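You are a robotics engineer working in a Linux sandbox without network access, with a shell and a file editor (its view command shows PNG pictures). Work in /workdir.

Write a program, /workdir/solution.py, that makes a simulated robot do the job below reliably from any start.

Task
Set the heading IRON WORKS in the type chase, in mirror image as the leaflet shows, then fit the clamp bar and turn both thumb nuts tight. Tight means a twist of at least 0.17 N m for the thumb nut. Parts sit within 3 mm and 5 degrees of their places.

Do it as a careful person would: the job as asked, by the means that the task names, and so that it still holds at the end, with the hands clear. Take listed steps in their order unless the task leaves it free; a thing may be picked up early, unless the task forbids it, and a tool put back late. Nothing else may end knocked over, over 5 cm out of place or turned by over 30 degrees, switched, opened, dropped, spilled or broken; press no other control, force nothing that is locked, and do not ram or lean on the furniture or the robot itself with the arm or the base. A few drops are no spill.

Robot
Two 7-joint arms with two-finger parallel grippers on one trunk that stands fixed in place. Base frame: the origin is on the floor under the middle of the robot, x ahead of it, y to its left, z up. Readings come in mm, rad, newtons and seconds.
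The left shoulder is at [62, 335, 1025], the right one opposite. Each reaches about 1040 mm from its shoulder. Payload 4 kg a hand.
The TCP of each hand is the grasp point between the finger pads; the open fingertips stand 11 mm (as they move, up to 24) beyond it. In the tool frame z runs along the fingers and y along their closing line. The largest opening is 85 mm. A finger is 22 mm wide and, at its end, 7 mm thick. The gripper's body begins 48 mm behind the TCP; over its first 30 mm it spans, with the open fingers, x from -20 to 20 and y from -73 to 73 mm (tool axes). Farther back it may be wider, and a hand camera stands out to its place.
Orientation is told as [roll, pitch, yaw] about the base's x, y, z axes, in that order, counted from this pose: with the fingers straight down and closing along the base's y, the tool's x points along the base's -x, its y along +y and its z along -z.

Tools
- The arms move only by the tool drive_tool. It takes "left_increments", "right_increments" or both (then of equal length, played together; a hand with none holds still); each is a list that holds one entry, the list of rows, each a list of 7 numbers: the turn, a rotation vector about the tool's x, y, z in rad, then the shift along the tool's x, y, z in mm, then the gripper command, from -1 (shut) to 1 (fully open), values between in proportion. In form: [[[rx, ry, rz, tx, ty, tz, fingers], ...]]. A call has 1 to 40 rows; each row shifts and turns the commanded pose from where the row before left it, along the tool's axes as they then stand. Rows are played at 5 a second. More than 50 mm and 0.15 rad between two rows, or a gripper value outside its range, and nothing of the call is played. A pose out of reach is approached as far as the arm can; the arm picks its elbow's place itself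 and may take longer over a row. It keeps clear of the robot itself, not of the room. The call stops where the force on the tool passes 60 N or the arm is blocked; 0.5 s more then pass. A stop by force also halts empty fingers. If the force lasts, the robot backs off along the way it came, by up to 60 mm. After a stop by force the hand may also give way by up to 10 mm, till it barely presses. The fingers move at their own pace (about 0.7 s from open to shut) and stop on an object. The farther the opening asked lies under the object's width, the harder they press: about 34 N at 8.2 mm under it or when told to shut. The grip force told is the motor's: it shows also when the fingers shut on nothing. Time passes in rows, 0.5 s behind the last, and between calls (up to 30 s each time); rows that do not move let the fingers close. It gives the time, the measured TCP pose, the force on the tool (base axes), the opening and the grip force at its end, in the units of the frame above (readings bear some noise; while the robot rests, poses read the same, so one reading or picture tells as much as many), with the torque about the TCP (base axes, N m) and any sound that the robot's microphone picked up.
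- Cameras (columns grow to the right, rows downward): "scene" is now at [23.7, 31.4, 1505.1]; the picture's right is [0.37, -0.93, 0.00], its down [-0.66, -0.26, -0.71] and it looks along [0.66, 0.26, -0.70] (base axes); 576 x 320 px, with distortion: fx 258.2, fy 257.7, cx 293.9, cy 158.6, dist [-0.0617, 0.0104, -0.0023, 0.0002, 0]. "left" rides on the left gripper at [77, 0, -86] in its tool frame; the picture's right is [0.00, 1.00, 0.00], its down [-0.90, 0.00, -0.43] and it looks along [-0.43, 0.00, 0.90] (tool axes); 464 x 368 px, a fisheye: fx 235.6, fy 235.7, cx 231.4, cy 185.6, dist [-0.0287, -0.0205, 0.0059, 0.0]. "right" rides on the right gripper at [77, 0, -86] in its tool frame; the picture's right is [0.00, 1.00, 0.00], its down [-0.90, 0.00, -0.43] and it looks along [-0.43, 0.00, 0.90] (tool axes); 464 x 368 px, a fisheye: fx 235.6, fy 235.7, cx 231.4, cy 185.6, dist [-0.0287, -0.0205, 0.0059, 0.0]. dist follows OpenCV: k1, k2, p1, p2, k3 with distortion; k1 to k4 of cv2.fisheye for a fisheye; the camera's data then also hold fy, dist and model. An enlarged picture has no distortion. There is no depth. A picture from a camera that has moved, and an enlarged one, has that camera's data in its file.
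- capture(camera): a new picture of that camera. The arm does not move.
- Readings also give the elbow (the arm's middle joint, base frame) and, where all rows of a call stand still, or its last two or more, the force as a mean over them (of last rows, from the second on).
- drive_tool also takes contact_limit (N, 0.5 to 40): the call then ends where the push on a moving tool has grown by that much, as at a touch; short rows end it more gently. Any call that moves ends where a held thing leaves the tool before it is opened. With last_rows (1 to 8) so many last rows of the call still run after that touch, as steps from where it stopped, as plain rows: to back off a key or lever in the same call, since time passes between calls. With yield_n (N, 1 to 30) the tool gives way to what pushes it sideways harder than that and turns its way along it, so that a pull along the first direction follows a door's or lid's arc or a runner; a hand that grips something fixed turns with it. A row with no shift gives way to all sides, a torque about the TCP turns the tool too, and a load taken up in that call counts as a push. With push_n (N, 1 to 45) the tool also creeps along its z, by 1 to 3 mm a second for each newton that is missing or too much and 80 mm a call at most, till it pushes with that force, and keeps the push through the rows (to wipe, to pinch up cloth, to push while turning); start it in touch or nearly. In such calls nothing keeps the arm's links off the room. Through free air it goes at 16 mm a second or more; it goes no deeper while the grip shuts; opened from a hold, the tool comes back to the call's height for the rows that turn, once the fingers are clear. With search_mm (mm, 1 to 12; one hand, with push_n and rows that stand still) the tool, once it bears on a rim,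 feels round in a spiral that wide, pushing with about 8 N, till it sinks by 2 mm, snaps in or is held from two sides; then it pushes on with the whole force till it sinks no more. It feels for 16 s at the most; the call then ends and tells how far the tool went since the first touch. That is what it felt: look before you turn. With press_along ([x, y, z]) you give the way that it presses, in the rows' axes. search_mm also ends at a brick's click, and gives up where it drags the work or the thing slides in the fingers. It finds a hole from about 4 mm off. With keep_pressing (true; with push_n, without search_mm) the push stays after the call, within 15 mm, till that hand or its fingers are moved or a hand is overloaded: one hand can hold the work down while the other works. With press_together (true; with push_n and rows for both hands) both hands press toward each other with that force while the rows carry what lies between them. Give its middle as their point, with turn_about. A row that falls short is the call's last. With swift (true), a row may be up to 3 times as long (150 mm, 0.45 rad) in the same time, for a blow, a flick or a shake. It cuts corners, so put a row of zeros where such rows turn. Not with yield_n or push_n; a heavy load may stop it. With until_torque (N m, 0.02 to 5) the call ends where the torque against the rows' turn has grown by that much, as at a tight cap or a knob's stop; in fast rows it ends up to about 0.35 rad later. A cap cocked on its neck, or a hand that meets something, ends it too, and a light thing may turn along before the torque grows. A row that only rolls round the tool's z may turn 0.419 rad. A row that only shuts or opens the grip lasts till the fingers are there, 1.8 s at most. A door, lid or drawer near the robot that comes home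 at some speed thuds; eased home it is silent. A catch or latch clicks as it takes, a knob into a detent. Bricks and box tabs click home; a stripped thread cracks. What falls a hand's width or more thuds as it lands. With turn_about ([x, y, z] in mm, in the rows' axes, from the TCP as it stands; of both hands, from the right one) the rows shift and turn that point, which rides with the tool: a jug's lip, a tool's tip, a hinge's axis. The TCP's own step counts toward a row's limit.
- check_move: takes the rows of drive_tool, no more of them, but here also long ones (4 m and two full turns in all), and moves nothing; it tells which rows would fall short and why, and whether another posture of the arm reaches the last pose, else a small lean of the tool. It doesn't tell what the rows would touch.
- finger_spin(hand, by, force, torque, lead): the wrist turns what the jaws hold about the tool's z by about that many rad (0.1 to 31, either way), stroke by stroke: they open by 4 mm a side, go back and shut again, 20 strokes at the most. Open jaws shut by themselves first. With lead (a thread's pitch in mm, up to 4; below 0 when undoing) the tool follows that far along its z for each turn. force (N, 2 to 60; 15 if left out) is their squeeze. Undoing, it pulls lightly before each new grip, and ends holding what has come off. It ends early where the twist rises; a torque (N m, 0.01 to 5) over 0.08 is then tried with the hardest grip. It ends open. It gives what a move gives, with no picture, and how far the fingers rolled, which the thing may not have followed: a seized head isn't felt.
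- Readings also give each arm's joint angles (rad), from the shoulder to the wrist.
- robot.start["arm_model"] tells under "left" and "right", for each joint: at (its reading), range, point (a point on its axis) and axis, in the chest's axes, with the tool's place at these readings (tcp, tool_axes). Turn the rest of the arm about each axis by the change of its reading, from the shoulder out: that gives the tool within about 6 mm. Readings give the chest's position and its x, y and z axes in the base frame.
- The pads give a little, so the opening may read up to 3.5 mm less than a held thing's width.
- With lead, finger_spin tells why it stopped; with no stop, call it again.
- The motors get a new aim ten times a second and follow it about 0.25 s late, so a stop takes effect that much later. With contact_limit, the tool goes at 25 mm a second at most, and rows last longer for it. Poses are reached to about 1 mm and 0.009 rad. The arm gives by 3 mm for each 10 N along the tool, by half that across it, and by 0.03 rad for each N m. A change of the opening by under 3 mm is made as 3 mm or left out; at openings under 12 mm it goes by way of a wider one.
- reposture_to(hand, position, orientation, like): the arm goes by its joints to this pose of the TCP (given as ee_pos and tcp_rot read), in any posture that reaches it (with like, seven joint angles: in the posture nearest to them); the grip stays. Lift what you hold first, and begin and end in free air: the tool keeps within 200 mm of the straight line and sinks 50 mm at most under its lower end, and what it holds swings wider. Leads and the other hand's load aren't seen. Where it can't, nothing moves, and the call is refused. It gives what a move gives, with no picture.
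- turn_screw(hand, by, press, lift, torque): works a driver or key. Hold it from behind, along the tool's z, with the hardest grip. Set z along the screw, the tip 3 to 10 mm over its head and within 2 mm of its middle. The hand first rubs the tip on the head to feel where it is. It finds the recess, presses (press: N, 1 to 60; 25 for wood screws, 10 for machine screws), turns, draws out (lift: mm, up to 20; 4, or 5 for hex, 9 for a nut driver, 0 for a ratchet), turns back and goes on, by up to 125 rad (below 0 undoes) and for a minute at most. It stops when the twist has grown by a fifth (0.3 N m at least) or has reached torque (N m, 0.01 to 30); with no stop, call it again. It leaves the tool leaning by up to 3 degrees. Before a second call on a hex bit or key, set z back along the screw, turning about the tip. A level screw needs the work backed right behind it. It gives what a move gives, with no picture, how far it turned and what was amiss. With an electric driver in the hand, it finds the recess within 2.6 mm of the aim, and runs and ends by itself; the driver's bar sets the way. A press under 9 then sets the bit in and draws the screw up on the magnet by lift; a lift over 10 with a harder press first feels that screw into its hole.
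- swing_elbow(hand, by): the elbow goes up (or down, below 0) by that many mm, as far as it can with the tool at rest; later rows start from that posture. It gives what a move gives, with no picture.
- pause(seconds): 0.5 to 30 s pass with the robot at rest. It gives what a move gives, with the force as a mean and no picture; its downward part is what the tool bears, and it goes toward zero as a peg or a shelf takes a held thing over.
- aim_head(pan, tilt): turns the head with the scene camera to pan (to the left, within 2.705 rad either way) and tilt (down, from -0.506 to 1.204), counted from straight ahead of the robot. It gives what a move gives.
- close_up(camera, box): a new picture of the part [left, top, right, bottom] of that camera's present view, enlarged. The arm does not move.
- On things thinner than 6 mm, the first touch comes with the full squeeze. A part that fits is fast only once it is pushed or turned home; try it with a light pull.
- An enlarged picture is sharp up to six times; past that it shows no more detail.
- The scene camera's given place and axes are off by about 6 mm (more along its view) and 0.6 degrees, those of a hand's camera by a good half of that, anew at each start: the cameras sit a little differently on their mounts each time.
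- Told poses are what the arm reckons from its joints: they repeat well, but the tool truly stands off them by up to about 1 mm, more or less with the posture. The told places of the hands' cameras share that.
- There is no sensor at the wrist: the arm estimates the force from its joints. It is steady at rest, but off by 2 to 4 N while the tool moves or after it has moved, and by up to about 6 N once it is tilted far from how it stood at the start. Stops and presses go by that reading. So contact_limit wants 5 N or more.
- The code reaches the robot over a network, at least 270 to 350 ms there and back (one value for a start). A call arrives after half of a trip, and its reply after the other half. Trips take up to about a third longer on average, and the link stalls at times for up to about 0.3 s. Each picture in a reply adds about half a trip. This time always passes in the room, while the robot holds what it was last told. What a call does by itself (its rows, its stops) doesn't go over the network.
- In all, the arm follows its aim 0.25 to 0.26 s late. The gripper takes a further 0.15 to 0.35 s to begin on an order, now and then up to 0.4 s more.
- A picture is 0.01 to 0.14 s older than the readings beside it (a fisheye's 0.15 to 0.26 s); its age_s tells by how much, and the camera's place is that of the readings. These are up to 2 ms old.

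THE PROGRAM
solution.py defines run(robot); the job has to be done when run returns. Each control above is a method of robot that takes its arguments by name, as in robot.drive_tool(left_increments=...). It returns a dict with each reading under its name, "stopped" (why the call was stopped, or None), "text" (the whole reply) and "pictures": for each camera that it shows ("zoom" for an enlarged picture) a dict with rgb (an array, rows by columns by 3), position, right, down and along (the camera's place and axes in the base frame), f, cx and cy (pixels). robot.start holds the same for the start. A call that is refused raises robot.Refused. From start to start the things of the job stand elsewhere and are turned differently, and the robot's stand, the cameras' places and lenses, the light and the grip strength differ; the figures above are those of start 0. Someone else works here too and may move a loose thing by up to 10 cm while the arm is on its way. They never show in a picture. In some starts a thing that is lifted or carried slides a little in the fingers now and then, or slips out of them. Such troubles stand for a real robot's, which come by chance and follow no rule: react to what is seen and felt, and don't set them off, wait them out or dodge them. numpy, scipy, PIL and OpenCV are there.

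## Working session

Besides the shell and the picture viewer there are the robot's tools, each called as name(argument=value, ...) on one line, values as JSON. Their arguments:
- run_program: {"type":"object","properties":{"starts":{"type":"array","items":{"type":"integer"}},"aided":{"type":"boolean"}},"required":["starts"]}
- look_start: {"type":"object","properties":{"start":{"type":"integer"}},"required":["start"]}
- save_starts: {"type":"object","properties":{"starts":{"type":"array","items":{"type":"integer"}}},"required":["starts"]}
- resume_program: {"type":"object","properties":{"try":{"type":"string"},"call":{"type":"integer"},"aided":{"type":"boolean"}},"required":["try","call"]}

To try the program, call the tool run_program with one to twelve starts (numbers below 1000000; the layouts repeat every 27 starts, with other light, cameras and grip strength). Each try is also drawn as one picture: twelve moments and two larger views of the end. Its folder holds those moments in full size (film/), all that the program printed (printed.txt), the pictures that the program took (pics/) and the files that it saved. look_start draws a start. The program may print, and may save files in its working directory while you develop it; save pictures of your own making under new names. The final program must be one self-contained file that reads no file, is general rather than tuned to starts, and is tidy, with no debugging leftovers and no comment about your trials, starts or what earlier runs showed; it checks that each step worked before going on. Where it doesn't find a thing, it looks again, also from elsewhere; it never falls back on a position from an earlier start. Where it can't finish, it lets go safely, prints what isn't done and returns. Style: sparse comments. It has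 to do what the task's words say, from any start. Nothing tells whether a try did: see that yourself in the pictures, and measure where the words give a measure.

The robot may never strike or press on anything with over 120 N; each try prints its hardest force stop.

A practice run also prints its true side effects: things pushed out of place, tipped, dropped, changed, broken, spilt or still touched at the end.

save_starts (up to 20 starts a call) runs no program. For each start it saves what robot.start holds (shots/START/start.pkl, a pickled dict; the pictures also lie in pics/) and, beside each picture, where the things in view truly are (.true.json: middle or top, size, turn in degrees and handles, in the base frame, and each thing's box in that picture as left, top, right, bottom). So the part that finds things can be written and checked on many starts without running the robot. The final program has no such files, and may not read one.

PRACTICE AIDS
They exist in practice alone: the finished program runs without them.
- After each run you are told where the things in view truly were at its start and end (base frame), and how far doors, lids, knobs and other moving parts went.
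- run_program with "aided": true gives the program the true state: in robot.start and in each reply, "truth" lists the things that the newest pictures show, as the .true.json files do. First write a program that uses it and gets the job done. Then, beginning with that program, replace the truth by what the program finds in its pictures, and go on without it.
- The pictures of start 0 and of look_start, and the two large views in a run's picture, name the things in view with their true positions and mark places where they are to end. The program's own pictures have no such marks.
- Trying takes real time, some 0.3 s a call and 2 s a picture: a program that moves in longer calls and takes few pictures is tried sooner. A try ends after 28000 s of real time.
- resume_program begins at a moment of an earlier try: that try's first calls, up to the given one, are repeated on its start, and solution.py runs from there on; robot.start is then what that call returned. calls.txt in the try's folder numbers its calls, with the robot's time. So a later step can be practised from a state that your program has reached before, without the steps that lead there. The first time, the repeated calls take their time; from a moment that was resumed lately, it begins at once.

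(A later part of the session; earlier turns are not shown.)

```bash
                blockers = [part for part in self.loose if any(
                    box_distance(apply(inv(pose), part.centre), box) < norm(part.shape.size[:2]) / 2 + 8
                    for pose, box in swept)]
                cost = norm(way) + sum(4 if part.kind in needed else 500 for part in blockers)
                plans.append((cost, way, swept, blockers))
        if not plans:
            raise Trouble("the chase cannot be brought within reach")
        _, way, swept, blockers = min(plans, key=lambda plan: plan[0])
        if blockers:
            return self.shift(blockers[0], keep_off=swept)
        options = [(abs(x) / 20 + abs(y) / 15 + 10 * abs(lean), arm,
                    pinch(width, x, y, FLOOR + 2 + 11 * abs(lean), yaw, lean), width)
                   for y, width in ((0, 14.5), (46.3, 17.4), (-46.3, 17.4)) for x in range(-25, 70, 15)
                   for yaw in (0, PI) for lean in (0, 0.2, -0.2, 0.4, -0.4)]
        options += [(8 + 10 * abs(lean), arm, pinch(14, WALL + 7, y, FLOOR + 2 + 11 * abs(lean), yaw, lean), 14)
                    for y in (LINE_Y, -LINE_Y) for yaw in (PI / 2, -PI / 2) for lean in (0, 0.2, -0.2)]
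        obstacles = [part.solid for part in self.loose] + self.fitted()
        for grasp in self.workable(Part("chase", self.chase), options, obstacles, 40):
            end = shifted(self.chase @ grasp.grip, way)
            if arm.slack(end) > 0 and self.clearance(end, grasp.width + 8, obstacles) > 1:
                return self.drag_chase(grasp, way)
        raise Trouble("the chase cannot be gripped")

    def drag_chase(self, grasp, way):
        arm = grasp.arm
        self.go(arm, raised(self.chase @ grasp.grip, HOVER), grasp.width + 10)
        if not self.track_chase([arm.look_round(self.spot(self.chase), 0.6)]):
            return self.find_chase()
        hand = self.chase @ grasp.grip
        arm.move(raised(hand, 22), settle=1)
        self.disturbed = True
        if arm.drive(hand, contact_limit=8) and arm.pose[2, 3] > hand[2, 3] + 2:
            raise Trouble("the fingers met something over the chase")
        arm.fingers(0)
        if abs(arm.opening - grasp.width) < 3:
            arm.drive(shifted(hand, way * (1 + 2 / norm(way))), shifted(hand, way), step=6.0)
            self.chase = shifted(self.chase, (arm.pose[:3, 3] - hand[:3, 3]) * [1, 1, 0])
        arm.fingers(grasp.width + 8)
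        self.go(arm, raised(arm.aim, HOVER + 20), grasp.width + 8)
        if not self.track_chase([arm.look_round(self.spot(self.chase), 0.6)]):
            self.find_chase()
        self.disturbed = False

    # ------------------------------------------------------------ fitting

    def fit(self, step):
        for _ in range(12):
            if self.chase_in_reach(self.chase, 0 if self.done else 5):
                break
            self.draw_chase_near()
            self.find_lost()
        self.take(step)
        seen = self.inspect_hold()
        self.carry(self.chase @ step.place)
        self.line_up(seen)
        self.disturbed = True
        dict(bar=self.fit_bar, nut=self.fit_nut).get(step.kind, self.fit_block)(step)

    def look_at_hold(self):
        """A close picture of the held part, its pose in the hand by that picture, and how well that fits."""
        part = self.held
        view = self.left.look(apply(part.pose, corners(np.add(bounds(part.kind), [[-7], [7]]))))
        pose, quality = refine([view], part.kind, part.pose, (3, 0.4, 3, 0.3, 10, 0.5),
                               middle=view.hand @ flat(z=5 - fingertip(self.grasp.width)),
                               starts=guesses((-3, 0, 3), z=(1, -2, -5), pitch=(-12, 0, 12)))
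        return view, inv(view.hand) @ pose, quality

    def inspect_hold(self):
        """While the part still stands, learns where along the pads it sits."""
        part, grasp = self.held, self.grasp
        view, seen, quality = self.look_at_hold()
        if quality < 0.35:
            self.lose(self.release(grasp.spare))
            raise Trouble("the fingers hold something else than was expected")
        middle = view.hand @ flat(z=5 - fingertip(grasp.width))
        pose, _ = refine([view], part.kind, part.pose, (2, 0.4, 0.05, 0.1, 0.1, 0.5), middle=middle,
                         starts=guesses((-2, 0, 2)))
        grasp.grip = grasp.grip @ flat(x=-(inv(middle) @ pose @ inv(part.pose) @ middle)[0, 3])
        return seen

    def line_up(self, seen):
        """Allows for any slide of the held part, and checks the chase under it."""
        arm, part, grasp = self.left, self.held, self.grasp
        _, now, quality = self.look_at_hold()
        slide = now @ inv(seen)
        tips = np.array([0, 0, 5 - fingertip(grasp.width)])
        shift, turn = apply(slide, tips) - tips, rotation_vector(slide)[1]
        if quality > 0.35 and (norm(shift) > 1.5 or abs(turn) > 0.07):
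            grasp.grip = grasp.grip @ inv(frame(tips + shift * [1, 0, 1], (0, turn, 0)) @ frame(-tips))
            part.pose = arm.pose @ inv(grasp.grip)
        if quality < 0.35 or abs(shift[0]) > 3 or abs(shift[2]) > 5 or abs(turn) > 0.2:
            raise Trouble("it has slid in the fingers")
        if not self.track_chase([arm.look_round(apply(arm.pose, (-15, 0, -60)), 0.62)], [part.solid]):
            self.disturbed = True
            raise Trouble("the chase is not where it was")

    def at(self, step, x=0.0, z=0.0):
        return self.chase @ flat(x, 0, z) @ step.place

    def height(self, step):
        return self.offset(step, self.held)[2]

    def check(self, step):
        """Lifts the hand off the part just fitted, and measures that part."""
        arm, place = self.left, self.at(step)
        arm.move(raised(arm.aim, 35))
        views = [arm.look_round(apply(place, (0, 0, 12)), 0.55)]
        self.track_chase(views, [(place, bounds(step.kind))])
        part = self.measure(step, views) or self.measure(step, self.look_over_chase())
        if part is None:
            if step in self.done:
                self.done.remove(step)
            self.lose(Part(step.kind, place))
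            raise Trouble("it is not seen in its place")
        return part

    def fit_block(self, step):
        self.bear(self.at(step, -3, 26), settle=1)
        self.left.arrived()
        self.bear(self.at(step, -3, 13), contact_limit=8, settle=0)
        self.bear(self.at(step, -3, 0.4), contact_limit=12)
        if self.height(step) > 3.5:
            raise Trouble("it did not go into the channel")
        part = self.push_home(step)
        if self.offset(step, part)[0] < -1.5:
            self.close_gap(step, part)

    def push_home(self, step):
        arm = self.left
        way = (3 - self.offset(step, self.held)[0]) * self.chase[:3, 0]
        arm.drive(shifted(arm.aim, way), contact_limit=9, step=max(1.0, norm(way) / 25))
        self.release(4.0)
        return self.check(step)

    def close_gap(self, step, part):
        for _ in range(3):
            grasp = self.direct_grasp(part, step, self.chase_boxes())
            if grasp is None:
                return
            self.go(grasp.arm, raised(part.pose @ grasp.grip, 35), grasp.width + grasp.spare)
            if step in self.done:
                self.done.remove(step)
            self.pick(part, grasp)
            part = self.push_home(step)
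            if self.offset(step, part)[0] > -1.8:
                break

    def fit_bar(self, step):
        arm = self.left
        self.bear(self.at(step, -0.3, 24), settle=1)
        arm.arrived()
        self.bear(self.at(step, -0.3, 14.3), contact_limit=8)
        if self.height(step) > 17.5:
            self.bear(push_n=9, search_mm=3)
            arm.aim = arm.pose
        if self.height(step) > 17.5:
            raise Trouble("it did not go over the studs")
        self.release(6.0)
        part = self.check(step)
        if self.offset(step, part)[2] > 2 and not self.press_bar(step):
            self.lose(part)
            raise Trouble("it does not sit flat")

    def press_bar(self, step):
        arm = self.left
        tips = self.at(step) @ flat(HOLE_X, 0, 10)
        hand = flat(*tips[:3, 3], split(arm.aim)[0]) @ flat(z=fingertip(0))
        self.go(arm, raised(hand, 35), 0)
        arm.drive(raised(hand, -3), contact_limit=15)
        seated = arm.pose[2, 3] < hand[2, 3] + 2
        self.rise(arm)
        return seated

    def fit_nut(self, step):
        arm = self.left
        self.bear(self.at(step, z=14), settle=1)
        arm.arrived()
        self.bear(self.at(step, z=5), contact_limit=6, step=2.0)
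        self.held, tight = None, False
        for _ in range(5):
            stopped = arm.spin(25, force=20, torque=TORQUE)
            tight = "torque" in (stopped or "")
            if tight or arm.opening < 28:
                break
        hand = arm.aim
        part = self.check(step)
        if not tight or self.offset(step, part)[2] > 2.5:
            arm.move(hand)
            for _ in range(3):
                if arm.spin(-25, force=20):
                    break
            arm.fingers(36)
            self.lose(part)
            raise Trouble("it did not run down tight")


def run(robot):
    job = Job(robot)
    job.run()
    job.finish()
E
python -c "
import sys; sys.path.insert(0,'dev')
from load import *
print(sys.version)"
```

```text
3.13.15 (main, Aug  5 2026, 12:25:43) [GCC 15.3.0]
```

```bash
cd /workdir; wc -l src/*.py dev/*.py; cat src/a_geom.py
```

```text
   301 src/a_geom.py
   513 src/b_vision.py
   154 src/c_arm.py
   252 src/d_job.py
   289 src/e_hands.py
   303 src/f_job.py
     6 dev/build.py
    43 dev/dbg.py
    58 dev/fitchase.py
    13 dev/geo.py
    19 dev/load.py
    27 dev/m2.py
    18 dev/m3.py
     7 dev/m4.py
    28 dev/meas.py
    11 dev/mont.py
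    44 dev/plan.py
    28 dev/t1.py
    23 dev/t2.py
    18 dev/tfind.py
    81 dev/x1.py
    73 dev/xlib.py
  2309 total
"""Sets IRON WORKS in the type chase, fits the clamp bar and tightens both thumb nuts."""
import functools
import itertools

import cv2
import numpy as np
from numpy.lib.stride_tricks import sliding_window_view
from numpy.linalg import inv, norm
from scipy import ndimage, sparse

PI = np.pi
EX, EY, EZ = np.eye(3)


# ---------------------------------------------------------------- poses (4 x 4, mm)

def rotation(vector):
    return cv2.Rodrigues(np.array(vector, float))[0]


def rotation_vector(matrix):
    return cv2.Rodrigues(np.array(matrix[:3, :3], float))[0].ravel()


def frame(position=(0, 0, 0), turn=(0, 0, 0)):
    pose = np.eye(4)
    pose[:3, :3] = rotation(turn)
    pose[:3, 3] = position
    return pose


def flat(x=0.0, y=0.0, z=0.0, yaw=0.0):
    return frame((x, y, z), (0, 0, yaw))


def nudge(v):
    """A small motion: a shift in mm, then a turn in hundredths of a radian."""
    return frame(v[:3], np.asarray(v[3:6]) / 100)


def shifted(pose, offset):
    return frame(offset) @ pose


def raised(pose, height):
    return shifted(pose, (0, 0, height))


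def apply(pose, points):
    return np.asarray(points, float) @ pose[:3, :3].T + pose[:3, 3]


def righting(direction):
    """The shortest turn that makes a direction point up."""
    axis = np.cross(direction, EZ)
    return frame(turn=(axis / norm(axis) if norm(axis) > 1e-6 else EX) * np.arctan2(norm(axis), direction[2]))


def yaw_of(pose):
    return np.arctan2(pose[1, 0], pose[0, 0])


def tilt_of(pose):
    return np.arccos(np.clip(pose[2, 2], -1, 1))


def wrap(angle, period=2 * PI):
    return (angle + period / 2) % period - period / 2


def apart(a, b):
    return norm(a[:2, 3] - b[:2, 3])


def corners(box):
    return np.array(list(itertools.product(*zip(*box))), float)


def box_distance(points, box):
    return norm(np.maximum(0, np.maximum(np.subtract(box[0], points), points - np.array(box[1]))), axis=-1)


# ---------------------------------------------------------------- the parts

# Chase frame: on the table under its middle, x toward the end wall, y toward the first line.
FLOOR, RAIL_TOP, WALL, RAIL_END = 10.0, 20.0, 86.0, -40.4
RAIL_IN, RAIL_OUT, LINE_Y = 7.4, 37.6, 22.5
STUD_X, STUD_Y, STUD_TOP, PITCH = -74.0, 30.0, 30.0, 1.25
HOLE_X = -8.0
LINES = ((LINE_Y, ("spacer", "I", "R", "O", "N", "spacer")), (-LINE_Y, ("W", "O", "R", "K", "S")))
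WIDTHS = dict(I=13, R=22, O=26, N=28, W=36, K=24, S=20, E=18, M=32)
BODY, RELIEF = 20.0, 3.0
EITHER, BOTH, OUTLINE = 0, 1, 2


def arc(x, y, a, b, start, end, grow=0.0, power=2.0):
    t = np.radians(np.linspace(start, end, int(abs(end - start) / 12) + 2))
    c, s = (np.sign(v) * abs(v) ** (2 / power) for v in (np.cos(t), np.sin(t)))
    normal = np.stack([b * np.cos(t), a * np.sin(t)], 1)
    return list(np.stack([x + a * c, y + b * s], 1) + grow * normal / norm(normal, axis=1)[:, None])


def glyph_outlines():
    """The mirrored letters from above: outer contours anticlockwise, counters clockwise."""
    def half_turned(points):
        return points + [(-x, -y) for x, y in points]

    def mirrored(points):
        return points + [(-x, y) for x, y in points[::-1]]

    spine = arc(0, 5.4, 6.3, 5.4, -90, 160, 2.2) + arc(0, 5.4, 6.3, 5.4, 160, -90, -2.2)[:-1]
    return dict(
        I=[half_turned([(2.2, -13), (2.2, 13)])],
        R=[[(5.1, -13), (9.5, -13), (9.5, 13)] + arc(-1.1, 5, 8, 8, 90, 248)
           + [(-9.5, -13), (-4.4, -13), (0.8, -3), (5.1, -3)],
           [(5.1, 8.6), (5.1, 1.4)] + arc(-1.1, 5, 3.6, 3.6, 270, 90)],
        O=[arc(0, 0, 11.5, 13, 0, 360, power=2.5)[1:], arc(0, 0, 7.1, 8.6, 360, 0, power=2.9)[1:]],
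        N=[half_turned([(-12.5, -13), (-7.4, -13), (8.1, 6.6), (8.1, -13), (12.5, -13)])],
        W=[mirrored([(0.01, 4.9), (4.9, -13), (9.6, -13), (16.3, 13), (11.7, 13), (7.2, -4.3), (2.3, 13)])],
        K=[[(6.1, -13), (10.5, -13), (10.5, 13), (6.1, 13), (6.1, 2.1), (-3.9, 13), (-9.8, 13), (-0.2, 1.3),
            (-10.1, -13), (-4.6, -13), (3, -2.3), (6.1, -5.3)]],
        S=[half_turned(spine)],
        E=[[(-7.5, -13), (7.5, -13), (7.5, 13), (-7.5, 13), (-7.5, 8.6), (3.1, 8.6), (3.1, 2.2), (-5.3, 2.2),
            (-5.3, -2.2), (3.1, -2.2), (3.1, -8.6), (-7.5, -8.6)]],
        M=[mirrored([(2, -13), (10.1, 5.1), (10.1, -13), (14.5, -13), (14.5, 13), (8.8, 13), (0.01, -6.4)])])


class Shape:
    """Edge samples of a rigid part, each with the normals of the two faces that meet there."""

    def __init__(self, size, period=2 * PI):
        self.size = np.array(size, float)
        self.period = period
        self.box = (self.size * [-0.5, -0.5, 0], self.size * [0.5, 0.5, 1])
        self.solids = []
        self.samples = np.zeros((0, 14))

    def edge(self, a, b, face1, face2, rule=EITHER, weight=1.0, step=2.0):
        a, b = np.array(a, float), np.array(b, float)
        length = norm(b - a)
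        n = max(1, round(length / step))
        if length > 0.3:
            rest = [*(b - a) / length, *face1, *face2, rule, weight]
            self.samples = np.vstack([self.samples] + [[*(a + (b - a) * (i + 0.5) / n), *rest] for i in range(n)])

    def prism(self, contour, bottom, top, rule=EITHER, weight=1.0, step=2.0):
        for a, b in zip(contour, np.roll(contour, -1, 0)):
            side = np.array([b[1] - a[1], a[0] - b[0], 0]) / max(norm(np.subtract(a, b)), 1e-6)
            if top is not None:
                self.edge((*a, top), (*b, top), EZ, side, rule, weight, step)
            if bottom is not None:
                self.edge((*a, bottom), (*b, bottom), side, side, BOTH, weight, step)

    def cuboid(self, low, high, weight=1.0, step=2.0):
        ends = np.array([low, high], float)
        for k, i, j in itertools.product(range(3), (0, 1), (0, 1)):
            u, v = (k + 1) % 3, (k + 2) % 3
            line = ends.copy()
            line[:, u], line[:, v] = ends[i, u], ends[j, v]
            self.edge(*line, np.eye(3)[u] * (2 * i - 1), np.eye(3)[v] * (2 * j - 1), EITHER, weight, step)
        self.solids.append((low, high))


def chase_shape():
    chase = Shape((200, 110, RAIL_TOP))
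    top, lip, plate = RAIL_TOP, RAIL_TOP - 1.7, FLOOR - 1.6

    def edge(*args):
        chase.edge(*args, step=3.0)

    for s in (1, -1):
        edge((-100, 55 * s, 0), (100, 55 * s, 0), s * EY, s * EY, BOTH)
        edge((-100, 54.9 * s, plate), (RAIL_END, 54.9 * s, plate), EZ, s * EY)
        edge((RAIL_END, 54.9 * s, top), (100, 54.9 * s, top), EZ, s * EY)
        for y, side in ((RAIL_IN, s), (RAIL_OUT, -s)):
            slope = (EZ + side * EY) / np.sqrt(2)
            edge((RAIL_END, s * y, lip), (WALL, s * y, lip), slope, side * EY)
            edge((RAIL_END, s * y - 1.7 * side, top), (WALL, s * y - 1.7 * side, top), EZ, slope, EITHER, 0.3)
        for y0, y1 in ((0, 5.5), (40, 54)):
            edge((RAIL_END, s * y0, top), (RAIL_END, s * y1, top), EZ, -EX)
            edge((RAIL_END, s * y0, plate), (RAIL_END, s * y1, plate), EZ, -EX, BOTH, 0.5)
        edge((WALL - 0.5, s * 9, lip), (WALL - 0.5, s * 36, lip), (EZ - EX) / np.sqrt(2), -EX)
        edge((WALL + 1.4, s * 9, top), (WALL + 1.4, s * 36, top), EZ, (EZ - EX) / np.sqrt(2), EITHER, 0.5)
        edge((100 * s, -55, 0), (100 * s, 55, 0), s * EX, s * EX, BOTH)
        chase.prism(arc(STUD_X, s * STUD_Y, 3, 3, 0, 360)[::2], None, STUD_TOP, EITHER, 0.3)
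        chase.solids += [((RAIL_END, s * 46.4 - 8.6, 0), (100, s * 46.4 + 8.6, lip)),
                         ((STUD_X - 4, s * STUD_Y - 4, 0), (STUD_X + 4, s * STUD_Y + 4, STUD_TOP))]
    edge((-99.7, -55, plate), (-99.7, 55, plate), EZ, -EX)
    edge((99.9, -55, top), (99.9, 55, top), EZ, EX)
    chase.solids += [((-100, -55, 0), (100, 55, plate)), ((WALL, -55, 0), (100, 55, lip)),
                     ((RAIL_END, -RAIL_IN, 0), (100, RAIL_IN, lip))]
    return chase


def make_shapes():
    shapes = dict(chase=chase_shape(), spacer=Shape((19.5, 30, 19), PI), bar=Shape((46, 100, 10)),
                  nut=Shape((24, 24, 12), PI / 18))
    for letter, contours in GLYPHS.items():
        half = WIDTHS[letter] / 2
        block = shapes[letter] = Shape((2 * half, 30, BODY), PI if letter in "IONS" else 2 * PI)
        block.cuboid((0.1 - half, -14.9, 0), (half - 0.1, 14.9, BODY), 0.25)
        for contour in contours:
            block.prism(np.array(contour), BODY, BODY + RELIEF, OUTLINE, step=1.5)
    shapes["spacer"].cuboid((-9.6, -14.8, 0), (9.6, 14.8, 19), step=1.5)
    bar, nut = shapes["bar"], shapes["nut"]
    bar.cuboid((-22.8, -49.7, 0), (22.8, 49.7, 10), step=3.0)
    bar.edge((19.8, -50, 10), (19.8, 50, 10), EZ, EZ, step=3.0)
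    for s in (1, -1):
        bar.prism(arc(HOLE_X, s * STUD_Y, 4.7, 4.7, 360, 0), None, 10, weight=1.5)
    nut.prism(arc(0, 0, 11.1, 11.1, 0, 360), None, 12)
    nut.prism(arc(0, 0, 4.15, 4.15, 360, 0), None, 12)
    nut.prism(arc(0, 0, 11.6, 11.6, 0, 360), 0.7, None, weight=0.5)
    nut.solids.append(((-9, -9, 0), (9, 9, 12)))
    return shapes


GLYPHS = glyph_outlines()
SHAPES = make_shapes()


def height_of(kind):
    return STUD_TOP if kind == "chase" else SHAPES[kind].size[2] + RELIEF * (kind in GLYPHS)


def bounds(kind):
    low, high = SHAPES[kind].box
    return low, np.array([high[0], high[1], height_of(kind)])


def centre_of(kind):
    return flat(z=SHAPES[kind].size[2] / 2)


def lowest(kind, pose):
    return apply(pose, corners(bounds(kind)))[:, 2].min()


class Part:
    def __init__(self, kind, pose, score=1.0):
        self.kind, self.pose, self.score = kind, pose, score
        self.shape = SHAPES[kind]

    @property
    def centre(self):
        return (self.pose @ centre_of(self.kind))[:3, 3]

    @property
    def upright(self):
        return tilt_of(self.pose) < 0.05

    @property
    def solid(self):
        return self.pose, bounds(self.kind)


# ---------------------------------------------------------------- the hand

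# Hand frame: at the TCP, z toward the wrist, y along the closing line, the camera on the side of -x.
TOOL_AXES = np.array([-1.0, 1.0, -1.0])
MOUNT = np.array([[0, 0.90283, 0.43, -77], [1, 0, 0, 0], [0, 0.43, -0.90283, 86.5], [0, 0, 0, 1.0]])
OPEN = 85.0


def fingertip(opening):
    """How far the fingertips stand beyond the TCP."""
    return np.sqrt(57.0 ** 2 - (opening / 2 - 5.3) ** 2) - 32.4


def both_sides(box):
    (x0, y0, z0), (x1, y1, z1) = box
    return [box, ((x0, -y1, z0), (x1, -y0, z1))]


def gripper_boxes(opening):
    y, z = opening / 2, -fingertip(opening)
    return (both_sides(((-11, y, z), (11, y + 7, z + 37)))
            + both_sides(((-7.5, y + 7, z + 6.5), (7.5, y + 13.5, z + 45)))
            + both_sides(((-18, min(y, 17), z + 39), (18, y + 40, 70))) + [((-20, -73, 48), (20, 73, 75))])


@functools.cache
def hand_points(opening):
    """Points on the undersides of the fingers, the gripper's body, the camera and the wrist."""
    boxes = gripper_boxes(opening) + [((-103, -25, 74), (55, 25, 120))]
    boxes += [((-45, -45, z), (45, 45, z + 80)) for z in (150, 230)]
    return np.array([(x, y, low[2]) for low, high in boxes for x in np.linspace(low[0], high[0], 7)
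                     for y in np.linspace(low[1], high[1], 3 if high[1] - low[1] < 10 else 6)])


def pad_shape(opening):
    """The light side faces of the finger pads."""
    pads = Shape((1, 1, 1))
    y, z = opening / 2, -fingertip(opening)
    for s in (1, -1):
        for d in (1.6, 6.8):
            pads.edge((-11, s * (y + d), z + 5), (-11, s * (y + d), z + 34), -EX, -EX)
        for d in (1.8, 36.0):
            pads.edge((-11, s * (y + 2.3), z + d), (-11, s * (y + 6.1), z + d), -EX, -EX, step=0.6)
    return pads
```

```bash
cd /workdir; cat src/b_vision.py
```

```text
# ---------------------------------------------------------------- pictures

class View:
    """An enlarged picture from a hand camera. arm.lens is that camera's offset from its told place."""

    def __init__(self, picture, arm):
        self.rgb = picture["rgb"].astype(np.float32)
        self.smooth = cv2.GaussianBlur(self.rgb, (0, 0), 0.7)
        self.K = np.array([[picture["f"], 0, picture["cx"]], [0, picture["f"], picture["cy"]], [0, 0, 1]])
        self.told = frame(picture["position"])
        u, _, v = np.linalg.svd(np.stack([picture[k] for k in ("right", "down", "along")], 1))
        self.told[:3, :3] = u @ v
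        self.hand = self.told @ inv(MOUNT)
        self.arm, self.opening = arm, arm.opening
        self.wood = wood_colour(self.smooth)

    @property
    def camera(self):
        return self.told @ nudge(self.arm.lens)

    def pixels(self, points):
        q = points @ self.K.T
        return q[:, :2] / np.maximum(q[:, 2:], 1e-3)

    def gripper(self):
        return [(self.hand, box) for box in gripper_boxes(self.opening)]

    def plan(self, plane, half, cover=(), step=1.0):
        """The picture as laid flat on a plane, and where that plane is in view."""
        to_camera = inv(self.camera)
        local = to_camera @ plane
        warp = self.K @ local[:3, [0, 1, 3]] @ np.array([[step, 0, -half], [0, step, -half], [0, 0, 1]])
        seen = np.ones(self.rgb.shape[:2], np.uint8)
        for pose, box in self.gripper() + list(cover):
            outline = cv2.convexHull(self.pixels(apply(to_camera @ pose, corners(box))).astype(np.int32))
            cv2.fillConvexPoly(seen, outline, 0)
        size = (int(2 * half / step) + 1,) * 2
        blur = cv2.GaussianBlur(self.rgb, (0, 0), max(0.4, 0.4 * step * self.K[0, 0] / abs(local[2, 3])))
        image = cv2.warpPerspective(blur, warp, size, flags=cv2.INTER_LINEAR | cv2.WARP_INVERSE_MAP,
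                                    borderMode=cv2.BORDER_REPLICATE)
        seen = cv2.warpPerspective(cv2.erode(seen, np.ones((3, 3))), warp, size,
                                   flags=cv2.INTER_NEAREST | cv2.WARP_INVERSE_MAP)
        rows, columns = np.indices(size)
        return image, (seen > 0) & (warp[2, 0] * columns + warp[2, 1] * rows + warp[2, 2] > 0)


def hues(rgb):
    log = np.log(rgb + 10)
    return log[..., 0] - log[..., 1], log[..., 1] - log[..., 2]


def wood_colour(rgb):
    pixels = rgb[::4, ::4].reshape(-1, 3)
    red, yellow = hues(pixels)
    warmth = red + yellow
    bright = pixels[:, 0] > 0.4 * np.percentile(pixels[:, 0], 90)
    return np.median(pixels[bright & (warmth >= 0.7 * np.percentile(warmth[bright], 85))], axis=0)


def features(image, wood):
    """Maps that are near 0 on the table and near 1 on each sort of part."""
    red, yellow = hues(image)
    wood_red, wood_yellow = hues(wood)
    red, yellow = red - wood_red, yellow - wood_yellow
    warm = np.clip(image[..., 0] - 0.8 * image[..., 2], 0, None) / (wood[0] - 0.8 * wood[2])
    cold = np.clip(-(red + yellow) / max(wood_red + wood_yellow, 0.3), -0.2, 1.3)
    return dict(ink=-np.log(warm + 0.35), cold=cold, red=np.clip(red / 0.25, -0.3, 1.2),
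                yellow=np.clip((yellow - red) / 0.5, -0.3, 1.2), wood=(cold < 0.55) & (warm > 0.12))


# ---------------------------------------------------------------- fitting shapes to edges

def hidden(points, eye, box):
    way = eye - points
    way[abs(way) < 1e-9] = 1e-9
    a, b = (np.add(box[0], 0.35) - points) / way, (np.subtract(box[1], 0.35) - points) / way
    near, far = np.minimum(a, b).max(1), np.maximum(a, b).min(1)
    return (near < far) & (far > 0) & (near < 1)


def facing(samples, one, two):
    """Which edge samples show, given how far the two faces of each are turned to the eye."""
    return np.choose(samples[:, 12].astype(int),
                     [np.maximum(one, two) > 0.1, np.minimum(one, two) > 0.1, (one > 0.1) & (two <= 0.1)])


def visible_samples(view, shape, local, cover):
    """local: the shape's pose in the camera frame; cover: (pose, box) pairs that may hide it."""
    s = shape.samples
    eye = inv(local)[:3, 3]
    way = eye - s[:, :3]
    way /= norm(way, axis=1)[:, None]
    keep = facing(s, (way * s[:, 6:9]).sum(1), (way * s[:, 9:12]).sum(1))
    uv = view.pixels(apply(local, s[:, :3]))
    keep &= (uv > 4).all(1) & (uv < np.array(view.rgb.shape[1::-1]) - 5).all(1)
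    s = s[keep]
    for box in shape.solids:
        s = s[~hidden(s[:, :3], eye, box)]
    for pose, box in cover:
        there = inv(pose) @ view.camera
        s = s[~hidden(apply(there @ local, s[:, :3]), there[:3, 3], box)]
    return s


def find_edges(view, uv, normal, reach):
    """Offset (pixels) and strength of the best colour step across each predicted edge point."""
    offsets = np.arange(-np.ceil(reach) - 2, np.ceil(reach) + 2.1, 0.5)
    profile = 0
    for side in (-2, -1, 0, 1, 2):
        at = (uv + side * normal[:, ::-1] * [-1, 1])[:, None] + offsets[None, :, None] * normal[:, None]
        profile = profile + cv2.remap(view.smooth, at.astype(np.float32), None, cv2.INTER_LINEAR,
                                      borderMode=cv2.BORDER_REPLICATE) / 5
    slope = norm(profile[:, 2:] - profile[:, :-2], axis=2) / (profile[:, 1:-1].mean(2) + 40)
    peaks = slope[:, 1:-1] * (slope[:, 1:-1] > slope[:, :-2]) * (slope[:, 1:-1] >= slope[:, 2:])
    best = (np.sqrt(peaks) * np.exp(-(offsets[2:-2] / reach) ** 2)).argmax(1)
    rows = np.arange(len(uv))
    a, b, c = (slope[rows, best + k] for k in range(3))
    fine = np.clip(0.25 * (a - c) / np.minimum(a - 2 * b + c, -1e-9), -0.25, 0.25)
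    return offsets[best + 2] + fine, peaks[rows, best]


def fit(sights, spread, reaches, start=0.0):
    """Robust least squares on edges. A sight is (view, shape, x -> pose in the camera frame, cover).

    Returns x and the share of the visible edges that were found.
    """
    spread = np.array(spread, float)
    x = start + np.zeros(len(spread))
    for reach in reaches:
        system, side = np.diag(spread ** -2), -x / spread ** 2
        found, expected = 0.0, 8.0
        for view, shape, place, cover in sights:
            local = place(x)
            s = visible_samples(view, shape, local, cover)
            if not len(s):
                continue
            points = apply(local, s[:, :3])
            scale = view.K[0, 0] / np.median(points[:, 2])
            uv = view.pixels(points)
            normal = (view.pixels(apply(local, s[:, :3] + 0.1 * s[:, 3:6])) - uv)[:, ::-1] * [1, -1]
            normal /= norm(normal, axis=1)[:, None] + 1e-9
            window = max(reach * scale, 1.5)
            offset, strength = find_edges(view, uv, normal, window)
            sure = s[:, 13] * np.clip(strength / 0.05 - 0.2, 0, 1)
            weight = sure / (1 + (offset / (0.45 * window)) ** 2) ** 2 / max(0.25 * scale, 0.7) ** 2
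            jacobian = np.stack([((view.pixels(apply(place(x + d), s[:, :3])) - uv) * normal).sum(1) / 0.01
                                 for d in 0.01 * np.eye(len(x))], 1)
            system += jacobian.T @ (jacobian * weight[:, None])
            side += jacobian.T @ (weight * offset)
            found += (sure * (abs(offset) < max(0.35 * scale, 0.8))).sum()
            expected += s[:, 13].sum()
        x = x + np.linalg.solve(system, side)
    return x, found / expected


def best_fit(sights, spread, starts, coarse, fine):
    """Fits from several starts, as an edge is easily taken for its neighbour."""
    trials = sorted((fit(sights, spread, coarse, start) for start in starts), key=lambda trial: -trial[1])
    return max((fit(sights, spread, fine, x) for x, _ in trials[:3]), key=lambda trial: trial[1])


def guesses(x=(0,), y=(0,), z=(0,), pitch=(0,)):
    return [np.array([a, b, c, 0, d, 0.0]) for a, b, c, d in itertools.product(x, y, z, pitch)]


ON_TABLE = (5, 5, 0.05, 0.02, 0.02, 10)
UNKNOWN_HEIGHT = (5, 5, 10, 0.02, 0.02, 10)
ANY_POSE = (4, 4, 4, 20, 20, 20)
REACHES = (2.5, 2.0, 1.5, 1.0, 0.7, 0.6)


def refine(views, kind, pose, spread=ON_TABLE, cover=(), reaches=REACHES, middle=None, starts=()):
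    """The pose that fits the pictures best, and how well. spread is along and about the axes of middle."""
    if middle is None:
        middle = pose @ centre_of(kind)
    back = inv(middle) @ pose

    def sight(view):
        base = inv(view.camera) @ middle
        return view, SHAPES[kind], lambda x: base @ nudge(x) @ back, view.gripper() + list(cover)

    sights = [sight(view) for view in views]
    if starts:
        x, quality = best_fit(sights, spread, starts, (1.5, 1.2, 1, 0.8), (0.7, 0.6, 0.6))
    else:
        x, quality = fit(sights, spread, reaches)
    return middle @ nudge(x) @ back, quality


# ---------------------------------------------------------------- finding parts

def draw(contours, yaw, half, step=1.0):
    size = int(2 * half / step) + 1
    canvas = np.zeros((3 * size, 3 * size), np.uint8)
    turn = rotation((0, 0, yaw))[:2, :2]
    cv2.fillPoly(canvas, [np.rint(((np.array(c) @ turn.T + half) / step * 3 + 1) * 16).astype(np.int32)
                          for c in contours], 255, shift=4)
    return cv2.resize(canvas, (size, size), interpolation=cv2.INTER_AREA).astype(np.float32) / 255


def footprint(kind, grow=0.0):
    x, y = SHAPES[kind].size[:2] / 2 + grow
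    return np.array(arc(0, 0, x, y, 0, 360) if kind == "nut" else [(-x, -y), (x, -y), (x, y), (-x, y)])


class Templates:
    """A stack of weighted patterns, correlated with a map round a point."""

    def __init__(self, labels, patterns, weights, step=1.0):
        self.labels, self.step, self.size = labels, step, len(patterns[0])
        pattern = np.array([cv2.GaussianBlur(p, (0, 0), 0.6).ravel() for p in patterns])
        self.weight = np.array([w.ravel() for w in weights])
        self.first, self.second = self.weight * pattern, self.weight * pattern ** 2

    def match(self, feature, seen, centre, search):
        """For each kind: (correlation, contrast, kind, yaw, pixel) of its best placing."""
        span = (self.size + 2 * search,) * 2
        centre = np.rint(centre)
        mask = cv2.getRectSubPix(np.pad(seen, 1).astype(np.float32), span, tuple(centre + 1))
        value = cv2.getRectSubPix(feature.astype(np.float32), span, tuple(centre)) * mask
        m, v = (sliding_window_view(a, (self.size,) * 2).reshape(-1, self.size ** 2).T
                for a in (mask, value))
        n, t, f = self.weight @ m + 1e-3, self.first @ m, self.weight @ v
        cross = self.first @ v - t * f / n
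        pattern_variance = self.second @ m - t * t / n + 1e-3
        score = cross / np.sqrt(np.maximum(pattern_variance * (self.weight @ (v * v) - f * f / n), 0) + 1e-3)
        score *= np.clip(n / self.weight.sum(1)[:, None] / 0.4 - 1, 0, 1)
        best = {}
        for i, j in enumerate(score.argmax(1)):
            kind, yaw = self.labels[i]
            if kind not in best or score[i, j] > best[kind][0]:
                at = centre + np.array(divmod(j, 2 * search + 1))[::-1] - search
                best[kind] = (score[i, j], cross[i, j] / pattern_variance[i, j], kind, yaw, at)
        return sorted(best.values(), key=lambda hit: -hit[0])


def letter_templates():
    labels = [(k, yaw) for k in GLYPHS for yaw in np.arange(0, SHAPES[k].period - 0.01, PI / 30)]
    return Templates(labels, [draw(GLYPHS[k], yaw, 24) for k, yaw in labels],
                     [draw([footprint(k, 3 if k == "I" else 1.5)], yaw, 24) for k, yaw in labels])


def silhouette_templates(kind, slant, step):
    """slant: how far the foot of a part appears from its top, per mm of height."""
    size = SHAPES[kind].size
    half = step * np.ceil((norm(size[:2]) / 2 + norm(slant) * size[2] + 5 * step) / step)
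    if kind == "nut":
        ring = draw([arc(0, 0, 11.2, 11.2, 0, 360), arc(0, 0, 4.2, 4.2, 360, 0)], 0, half)
        return Templates([(kind, 0)], [ring], [draw([footprint(kind, 4)], 0, half)])
    turns = np.arange(0, PI, PI / (36 if kind == "spacer" else 60))
    patterns, weights = [], []
    for yaw in turns:
        top = footprint(kind) @ rotation((0, 0, yaw))[:2, :2].T
        hull = cv2.convexHull(np.vstack([top, top + slant * size[2]]).astype(np.float32))[:, 0]
        patterns.append(draw([hull], 0, half, step))
        weights.append(cv2.dilate(patterns[-1], cv2.getStructuringElement(cv2.MORPH_ELLIPSE, (11, 11))))
        if kind == "chase":
            weights[-1] -= draw([footprint(kind, -14)], yaw, half, step)
    return Templates([(kind, yaw) for yaw in turns], patterns, weights, step)


LETTERS = letter_templates()
# kind: feature, map step, least correlation, least contrast
LOOKS = dict(spacer=("red", 1.0, 0.6, 0.3), nut=("yellow", 1.0, 0.55, 0.25), bar=("cold", 2.0, 0.65, 0.4),
             chase=("cold", 4.0, 0.7, 0.5), letter=("ink", 1.0, 0.62, 0.2))


def peaks_of(response, least, spacing):
    top = (response == ndimage.maximum_filter(response, spacing)) & (response > least)
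    return sorted(np.argwhere(top)[:, ::-1].astype(float), key=lambda p: -response[int(p[1]), int(p[0])])


def find(view, sort, around, radius, cover=(), table=None, spread=ON_TABLE):
    """Upright parts of one sort within radius of a pose on the plane that they stand on, best first."""
    name, step, least, contrast = LOOKS[sort]
    size = SHAPES["W" if sort == "letter" else sort].size
    top = size[2] + (RELIEF / 2 if sort == "letter" else 0)
    half = step * np.ceil((radius + norm(size[:2]) / 2 + 25) / step)
    plane = around @ flat(z=top)
    image, seen = view.plan(plane, half, cover, step)
    maps = features(image, view.wood)
    feature = maps[name]

    def mean(values, sigma):
        return (cv2.GaussianBlur((values * seen).astype(np.float32), (0, 0), sigma / step)
                / (cv2.GaussianBlur(seen.astype(np.float32), (0, 0), sigma / step) + 0.05))

    if sort == "letter":
        response, floor = mean(feature - mean(feature, 16), 5), 0.05
    else:
        response, floor = mean(feature, size[0] / 4 if sort != "chase" else 40), 0.7 * contrast
    among_wood = mean(maps["wood"], max(18, size[0])) > 0.35
    eye = (inv(plane) @ view.camera)[:3, 3]
    parts = []
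    for peak in peaks_of(response * among_wood * seen, floor, int(max(13, size[0] / 2) / step))[:40]:
        spot = peak * step - half
        if norm(spot) > radius + size[0] / 3 or (table and not table.margin(apply(around, (*spot, 0)))):
            continue
        templates = LETTERS if sort == "letter" else silhouette_templates(
            sort, (eye[:2] - spot) / (eye[2] + size[2]), step)
        hits = templates.match(feature, seen, peak, 8 if sort in ("letter", "spacer", "nut") else 10)
        options = []
        for score, strength, kind, yaw, at in hits[:3]:
            if score > max(least, hits[0][0] - 0.1) and strength > contrast:
                guess = around @ flat(*(at * step - half), 0, yaw)
                if sort == "bar":
                    fits = [refine([view], kind, guess @ flat(yaw=PI * reversed_bar(view, guess)), spread, cover,
                                   starts=guesses((0, 1.5, 3), (-4, -2, 0, 2, 4)))]
                else:
                    fits = [refine([view], kind, guess @ flat(yaw=turn), spread, cover, (1.5 * step,) * 2 + REACHES[1:])
                            for turn in ((0, PI) if sort == "chase" else (0,))]
                options += [Part(kind, pose, (score + quality) / 2) for pose, quality in fits]
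        parts += sorted(options, key=lambda part: -part.score)[:1]
    return distinct([part for part in parts if sort != "letter" or inked(view, part)])


def inked(view, part):
    """Tells a letter on a light face from a shadow of much the same shape."""
    image, _ = view.plan(part.pose @ flat(z=BODY + 2), 20)
    ink = features(image, view.wood)["ink"]
    glyph = draw(GLYPHS[part.kind], 0, 20)
    face = ink[(draw([footprint(part.kind, -0.5)], 0, 20) > 0.5) & (cv2.dilate(glyph, np.ones((3, 3))) < 0.3)].mean()
    return face < (0.03 if part.kind == "I" else 0.3) and ink[glyph > 0.9].mean() > face + 0.45


def reversed_bar(view, pose):
    """Whether the red edge of a bar lies on the other side than this pose has it."""
    image, seen = view.plan(pose @ flat(z=10), 48)
    red = np.where(seen, hues(image)[0], -1)
    near, far = (red[:, 48 + side * np.arange(16, 28)].max(1) for side in (1, -1))
    return np.percentile(far, 70) > np.percentile(near, 70)


def overlap(a, b):
    def inside(p, q):
        return box_distance(apply(inv(q.pose), p.centre), q.shape.box) < p.shape.size.min() / 2 - 3
    return inside(a, b) or inside(b, a)


def distinct(parts):
    kept = []
    for part in sorted(parts, key=lambda p: -p.score):
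        if not any(overlap(part, other) for other in kept):
            kept.append(part)
    return kept


def sort_of(kind):
    return "letter" if kind in GLYPHS else kind


def edge_maps(view, scale):
    """For eight directions, whether an edge runs that way near each pixel of the shrunken picture."""
    small = cv2.resize(view.smooth, None, fx=2 * scale, fy=2 * scale, interpolation=cv2.INTER_AREA)
    dx, dy = (cv2.Sobel(small, cv2.CV_32F, *order) / 8 for order in ((1, 0), (0, 1)))
    slopes = np.array([norm(dy * np.cos(a) - dx * np.sin(a), axis=2) for a in np.arange(8) * PI / 8])
    slopes /= small.mean(2) + 40
    steepest = slopes.max(0) + 1e-6
    maps = np.clip(steepest / 0.04 - 0.3, 0, 1) * (slopes / steepest) ** 10
    maps = np.array([cv2.resize(cv2.dilate(m.astype(np.float32), np.ones((3, 3))), None, fx=0.5, fy=0.5,
                                interpolation=cv2.INTER_AREA) for m in maps])
    return ndimage.gaussian_filter(maps - 0.5 * maps.mean(0), (0, 0.5, 0.5))


def orientations(kind):
    ups = np.array([d for d in itertools.product(range(-3, 4), repeat=3) if max(np.abs(d)) == 3], float)
    if kind == "nut":
        ups = np.array([(np.sin(a), 0, np.cos(a)) for a in np.arange(7) * PI / 12])
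    elif kind == "bar":
        ups = np.array([(x, y, 1) for x in np.arange(-5, 6) / 6 for y in np.arange(-4, 5) / 9])
    elif SHAPES[kind].period < 2 * PI:
        ups = ups[ups[:, 1] >= 0]
    turns = np.arange(0, 2 * PI - 0.01, PI / (30 if kind == "bar" else 12))
    return np.array([flat(yaw=turn)[:3, :3] @ righting(up)[:3, :3] for up in ups for turn in turns])


def edge_scores(view, kind, turns, centres):
    """How well the edges of a part match a picture, for each orientation and each of some nearby centres."""
    to_camera = inv(view.camera)
    middle = centres.mean(0)
    uv = view.pixels(apply(to_camera, middle + np.vstack([np.zeros(3), np.eye(3)])))
    scale = apply(to_camera, middle)[2] / view.K[0, 0] / 1.6
    project = scale * (uv[1:] - uv[0]).T @ turns
    s = SHAPES[kind].samples
    eye = view.camera[:3, 3] - middle
    eye = eye / norm(eye) @ turns
    weight = facing(s, eye @ s[:, 6:9].T, eye @ s[:, 9:12].T) * np.where(s[:, 12] == EITHER, 1, 0.4)
    weight /= weight.sum(1, keepdims=True) + 10
    offset = np.rint(project @ (s[:, :3] - centre_of(kind)[:3, 3]).T).astype(int)
    tangent = project @ s[:, 3:6].T
    direction = np.rint(np.arctan2(tangent[:, 1], tangent[:, 0]) * 8 / PI).astype(int) % 8
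    half = abs(offset).max()
    size = 2 * half + 1
    cell = (direction * size + offset[:, 1] + half) * size + offset[:, 0] + half
    used = np.nonzero(weight)
    templates = sparse.csr_matrix((weight[used].astype(np.float32), (used[0], cell[used])), (len(turns), 8 * size ** 2))
    maps = edge_maps(view, scale)
    at = np.rint((view.pixels(apply(to_camera, centres)) + 0.5) * scale - 0.5).astype(int)
    at, back = np.unique(np.clip(at, 0, np.array(maps.shape[:0:-1]) - 1), axis=0, return_inverse=True)
    windows = sliding_window_view(np.pad(maps, ((0, 0), (half, half), (half, half))), (size, size), (1, 2))
    return (templates @ np.moveaxis(windows[:, at[:, 1], at[:, 0]], 1, 3).reshape(-1, len(at)))[:, back.ravel()]


def depth_in(points, solids):
    """How deep each point lies in the solids; below zero, about how far it is from them."""
    depths = []
    for pose, (low, high) in solids:
        local = apply(inv(pose), points)
        depths.append(np.minimum(local - low, high - local).min(-1))
    return np.max(depths, axis=0)


def find_fallen(views, kind, around, radius, solids):
    """A part that lies in any pose on or among the solids, within radius of a point on the table."""
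    size, turns = SHAPES[kind].size, orientations(kind)
    tile = np.mgrid[-19:20:2.0, -19:20:2.0, 4:52:2.5].reshape(3, -1).T
    hits = []
    for offset in np.mgrid[-200:201:40, -200:201:40, 0:1].reshape(3, -1).T:
        if norm(offset) > radius:
            continue
        centres = around + offset + tile
        gap = -depth_in(centres, solids)
        centres = centres[(gap > size.min() / 2 - 3) & (gap < norm(np.sort(size)[:2]) / 2 + 4)]
        if len(centres):
            scores = sum(edge_scores(view, kind, turns, centres) for view in views)
            hits += [(scores[i, j], turns[i], centres[j]) for i, j in enumerate(scores.argmax(1))]
    body = apply(inv(centre_of(kind)), SHAPES[kind].samples[::3, :3])
    tried, found = [], []
    for _, turn, centre in sorted(hits, key=lambda hit: -hit[0])[:3000]:
        if len(tried) < 80 and depth_in(body @ turn.T + centre, solids).max() < 5 and not any(
                norm(centre - c) < 5 and np.trace(turn.T @ t) > 2.85 for t, c in tried):
            tried.append((turn, centre))
            pose, quality = refine(views, kind, frame(centre, rotation_vector(turn)) @ inv(centre_of(kind)), ANY_POSE,
                                   solids, (3, 2.5) + REACHES)
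            sunk = depth_in(apply(pose, SHAPES[kind].samples[:, :3]), solids).max()
            found.append(Part(kind, pose, quality - 0.1 * max(0, sunk - 2, -sunk - 2.5)))
    return sorted(found, key=lambda part: -part.score)


def table_level(views, aims):
    """The height at which neighbouring pictures of the table agree best."""
    def texture(view, plane):
        image, seen = view.plan(plane, 120, step=3.0)
        grey = np.log(image.mean(2) + 20)
        return np.clip(grey - cv2.GaussianBlur(grey, (0, 0), 3), -0.1, 0.1), seen

    def agreement(z):
        total = 0.0
        for i in range(len(views) - 1):
            plane = flat(*(aims[i] + aims[i + 1])[:2] / 2, z)
            (a, seen_a), (b, seen_b) = texture(views[i], plane), texture(views[i + 1], plane)
            a, b = a[seen_a & seen_b], b[seen_a & seen_b]
            total += a @ b / (norm(a) * norm(b) + 1)
        return total

    return max(aims[0][2] + np.arange(-120, 121, 6), key=agreement)


def calibrate(arm, pad_views, chase_views=(), chase=np.eye(4)):
    """Finds how the camera sits on its mount, and the chase with it."""
    def chase_at(x):
        return chase @ nudge([*x[6:9], 0, 0, x[9]])

    def sight(view):
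        return view, SHAPES["chase"], lambda x: inv(view.told @ nudge(x[:6])) @ chase_at(x), view.gripper()

    pads = [(view, pad_shape(view.opening), lambda x: inv(MOUNT @ nudge(x[:6])), []) for view in pad_views]
    starts = itertools.product((-6, -2, 2, 6), (-6, -2, 2, 6), (-8, 0, 8))
    shift, quality = best_fit([(view, shape, lambda x: inv(MOUNT @ frame(x)), []) for view, shape, _, _ in pads],
                              (6, 6, 8), starts, (2.5, 2, 1.5, 1), (1, 0.7, 0.6))
    x = np.pad(shift, (0, 7))
    if chase_views:
        sights = [sight(view) for view in chase_views]
        spread = np.array([5, 5, 6, 0.6, 0.6, 0.6, 8, 8, 10, 5])
        starts = [x + np.pad(guess, (6, 1)) for guess in itertools.product((-4, 0, 4), repeat=3)]
        x, quality = best_fit(pads + sights, spread, starts, (3, 2.5, 2, 1.5, 1), (1.5, 1, 1, 0.7, 0.6, 0.6))
    arm.lens = x[:6]
    return chase_at(x), quality


class Table:
    """Where the table top is bare or holds only parts, and how far that is from what stands behind it."""
    STEP, HALF = 4.0, 700.0

    def __init__(self, views, middle, chase):
        self.middle = middle
        wood = False
        for view in views:
            image, seen = view.plan(middle, self.HALF, step=self.STEP)
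            maps = features(image, view.wood)
            wood = wood | (seen & maps["wood"] & (maps["cold"] < 0.3))
        top = cv2.morphologyEx(wood.astype(np.uint8), cv2.MORPH_OPEN, np.ones((3, 3)))
        cv2.fillConvexPoly(top, self.cells(apply(chase, np.pad(footprint("chase", 8), ((0, 0), (0, 1))))), 1)
        labels = ndimage.label(top)[0]
        top = (labels == labels[tuple(self.cells(chase[:3, 3])[::-1])]).astype(np.uint8)
        top = ndimage.binary_fill_holes(cv2.morphologyEx(top, cv2.MORPH_CLOSE, np.ones((13, 13))))
        self.inside = ndimage.distance_transform_edt(top) * self.STEP
        behind = ~top & np.maximum.accumulate(top, axis=1)
        self.room = (ndimage.distance_transform_edt(~behind) - ndimage.distance_transform_edt(behind)) * self.STEP

    def cells(self, points):
        at = (np.asarray(points)[..., :2] - self.middle[:2, 3] + self.HALF) / self.STEP
        return np.clip(np.rint(at), 0, 2 * self.HALF / self.STEP).astype(np.int32)

    def margin(self, points):
        return self.inside[tuple(self.cells(points).T[::-1])]

    def room_at(self, points):
        """Leaflet stands recede from their feet, so there is more room higher up."""
        recess = np.interp(points[:, 2] - self.middle[2, 3], (0, 160, 285, 330), (0, 40, 40, 400))
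        return self.room[tuple(self.cells(points).T[::-1])] + recess
```

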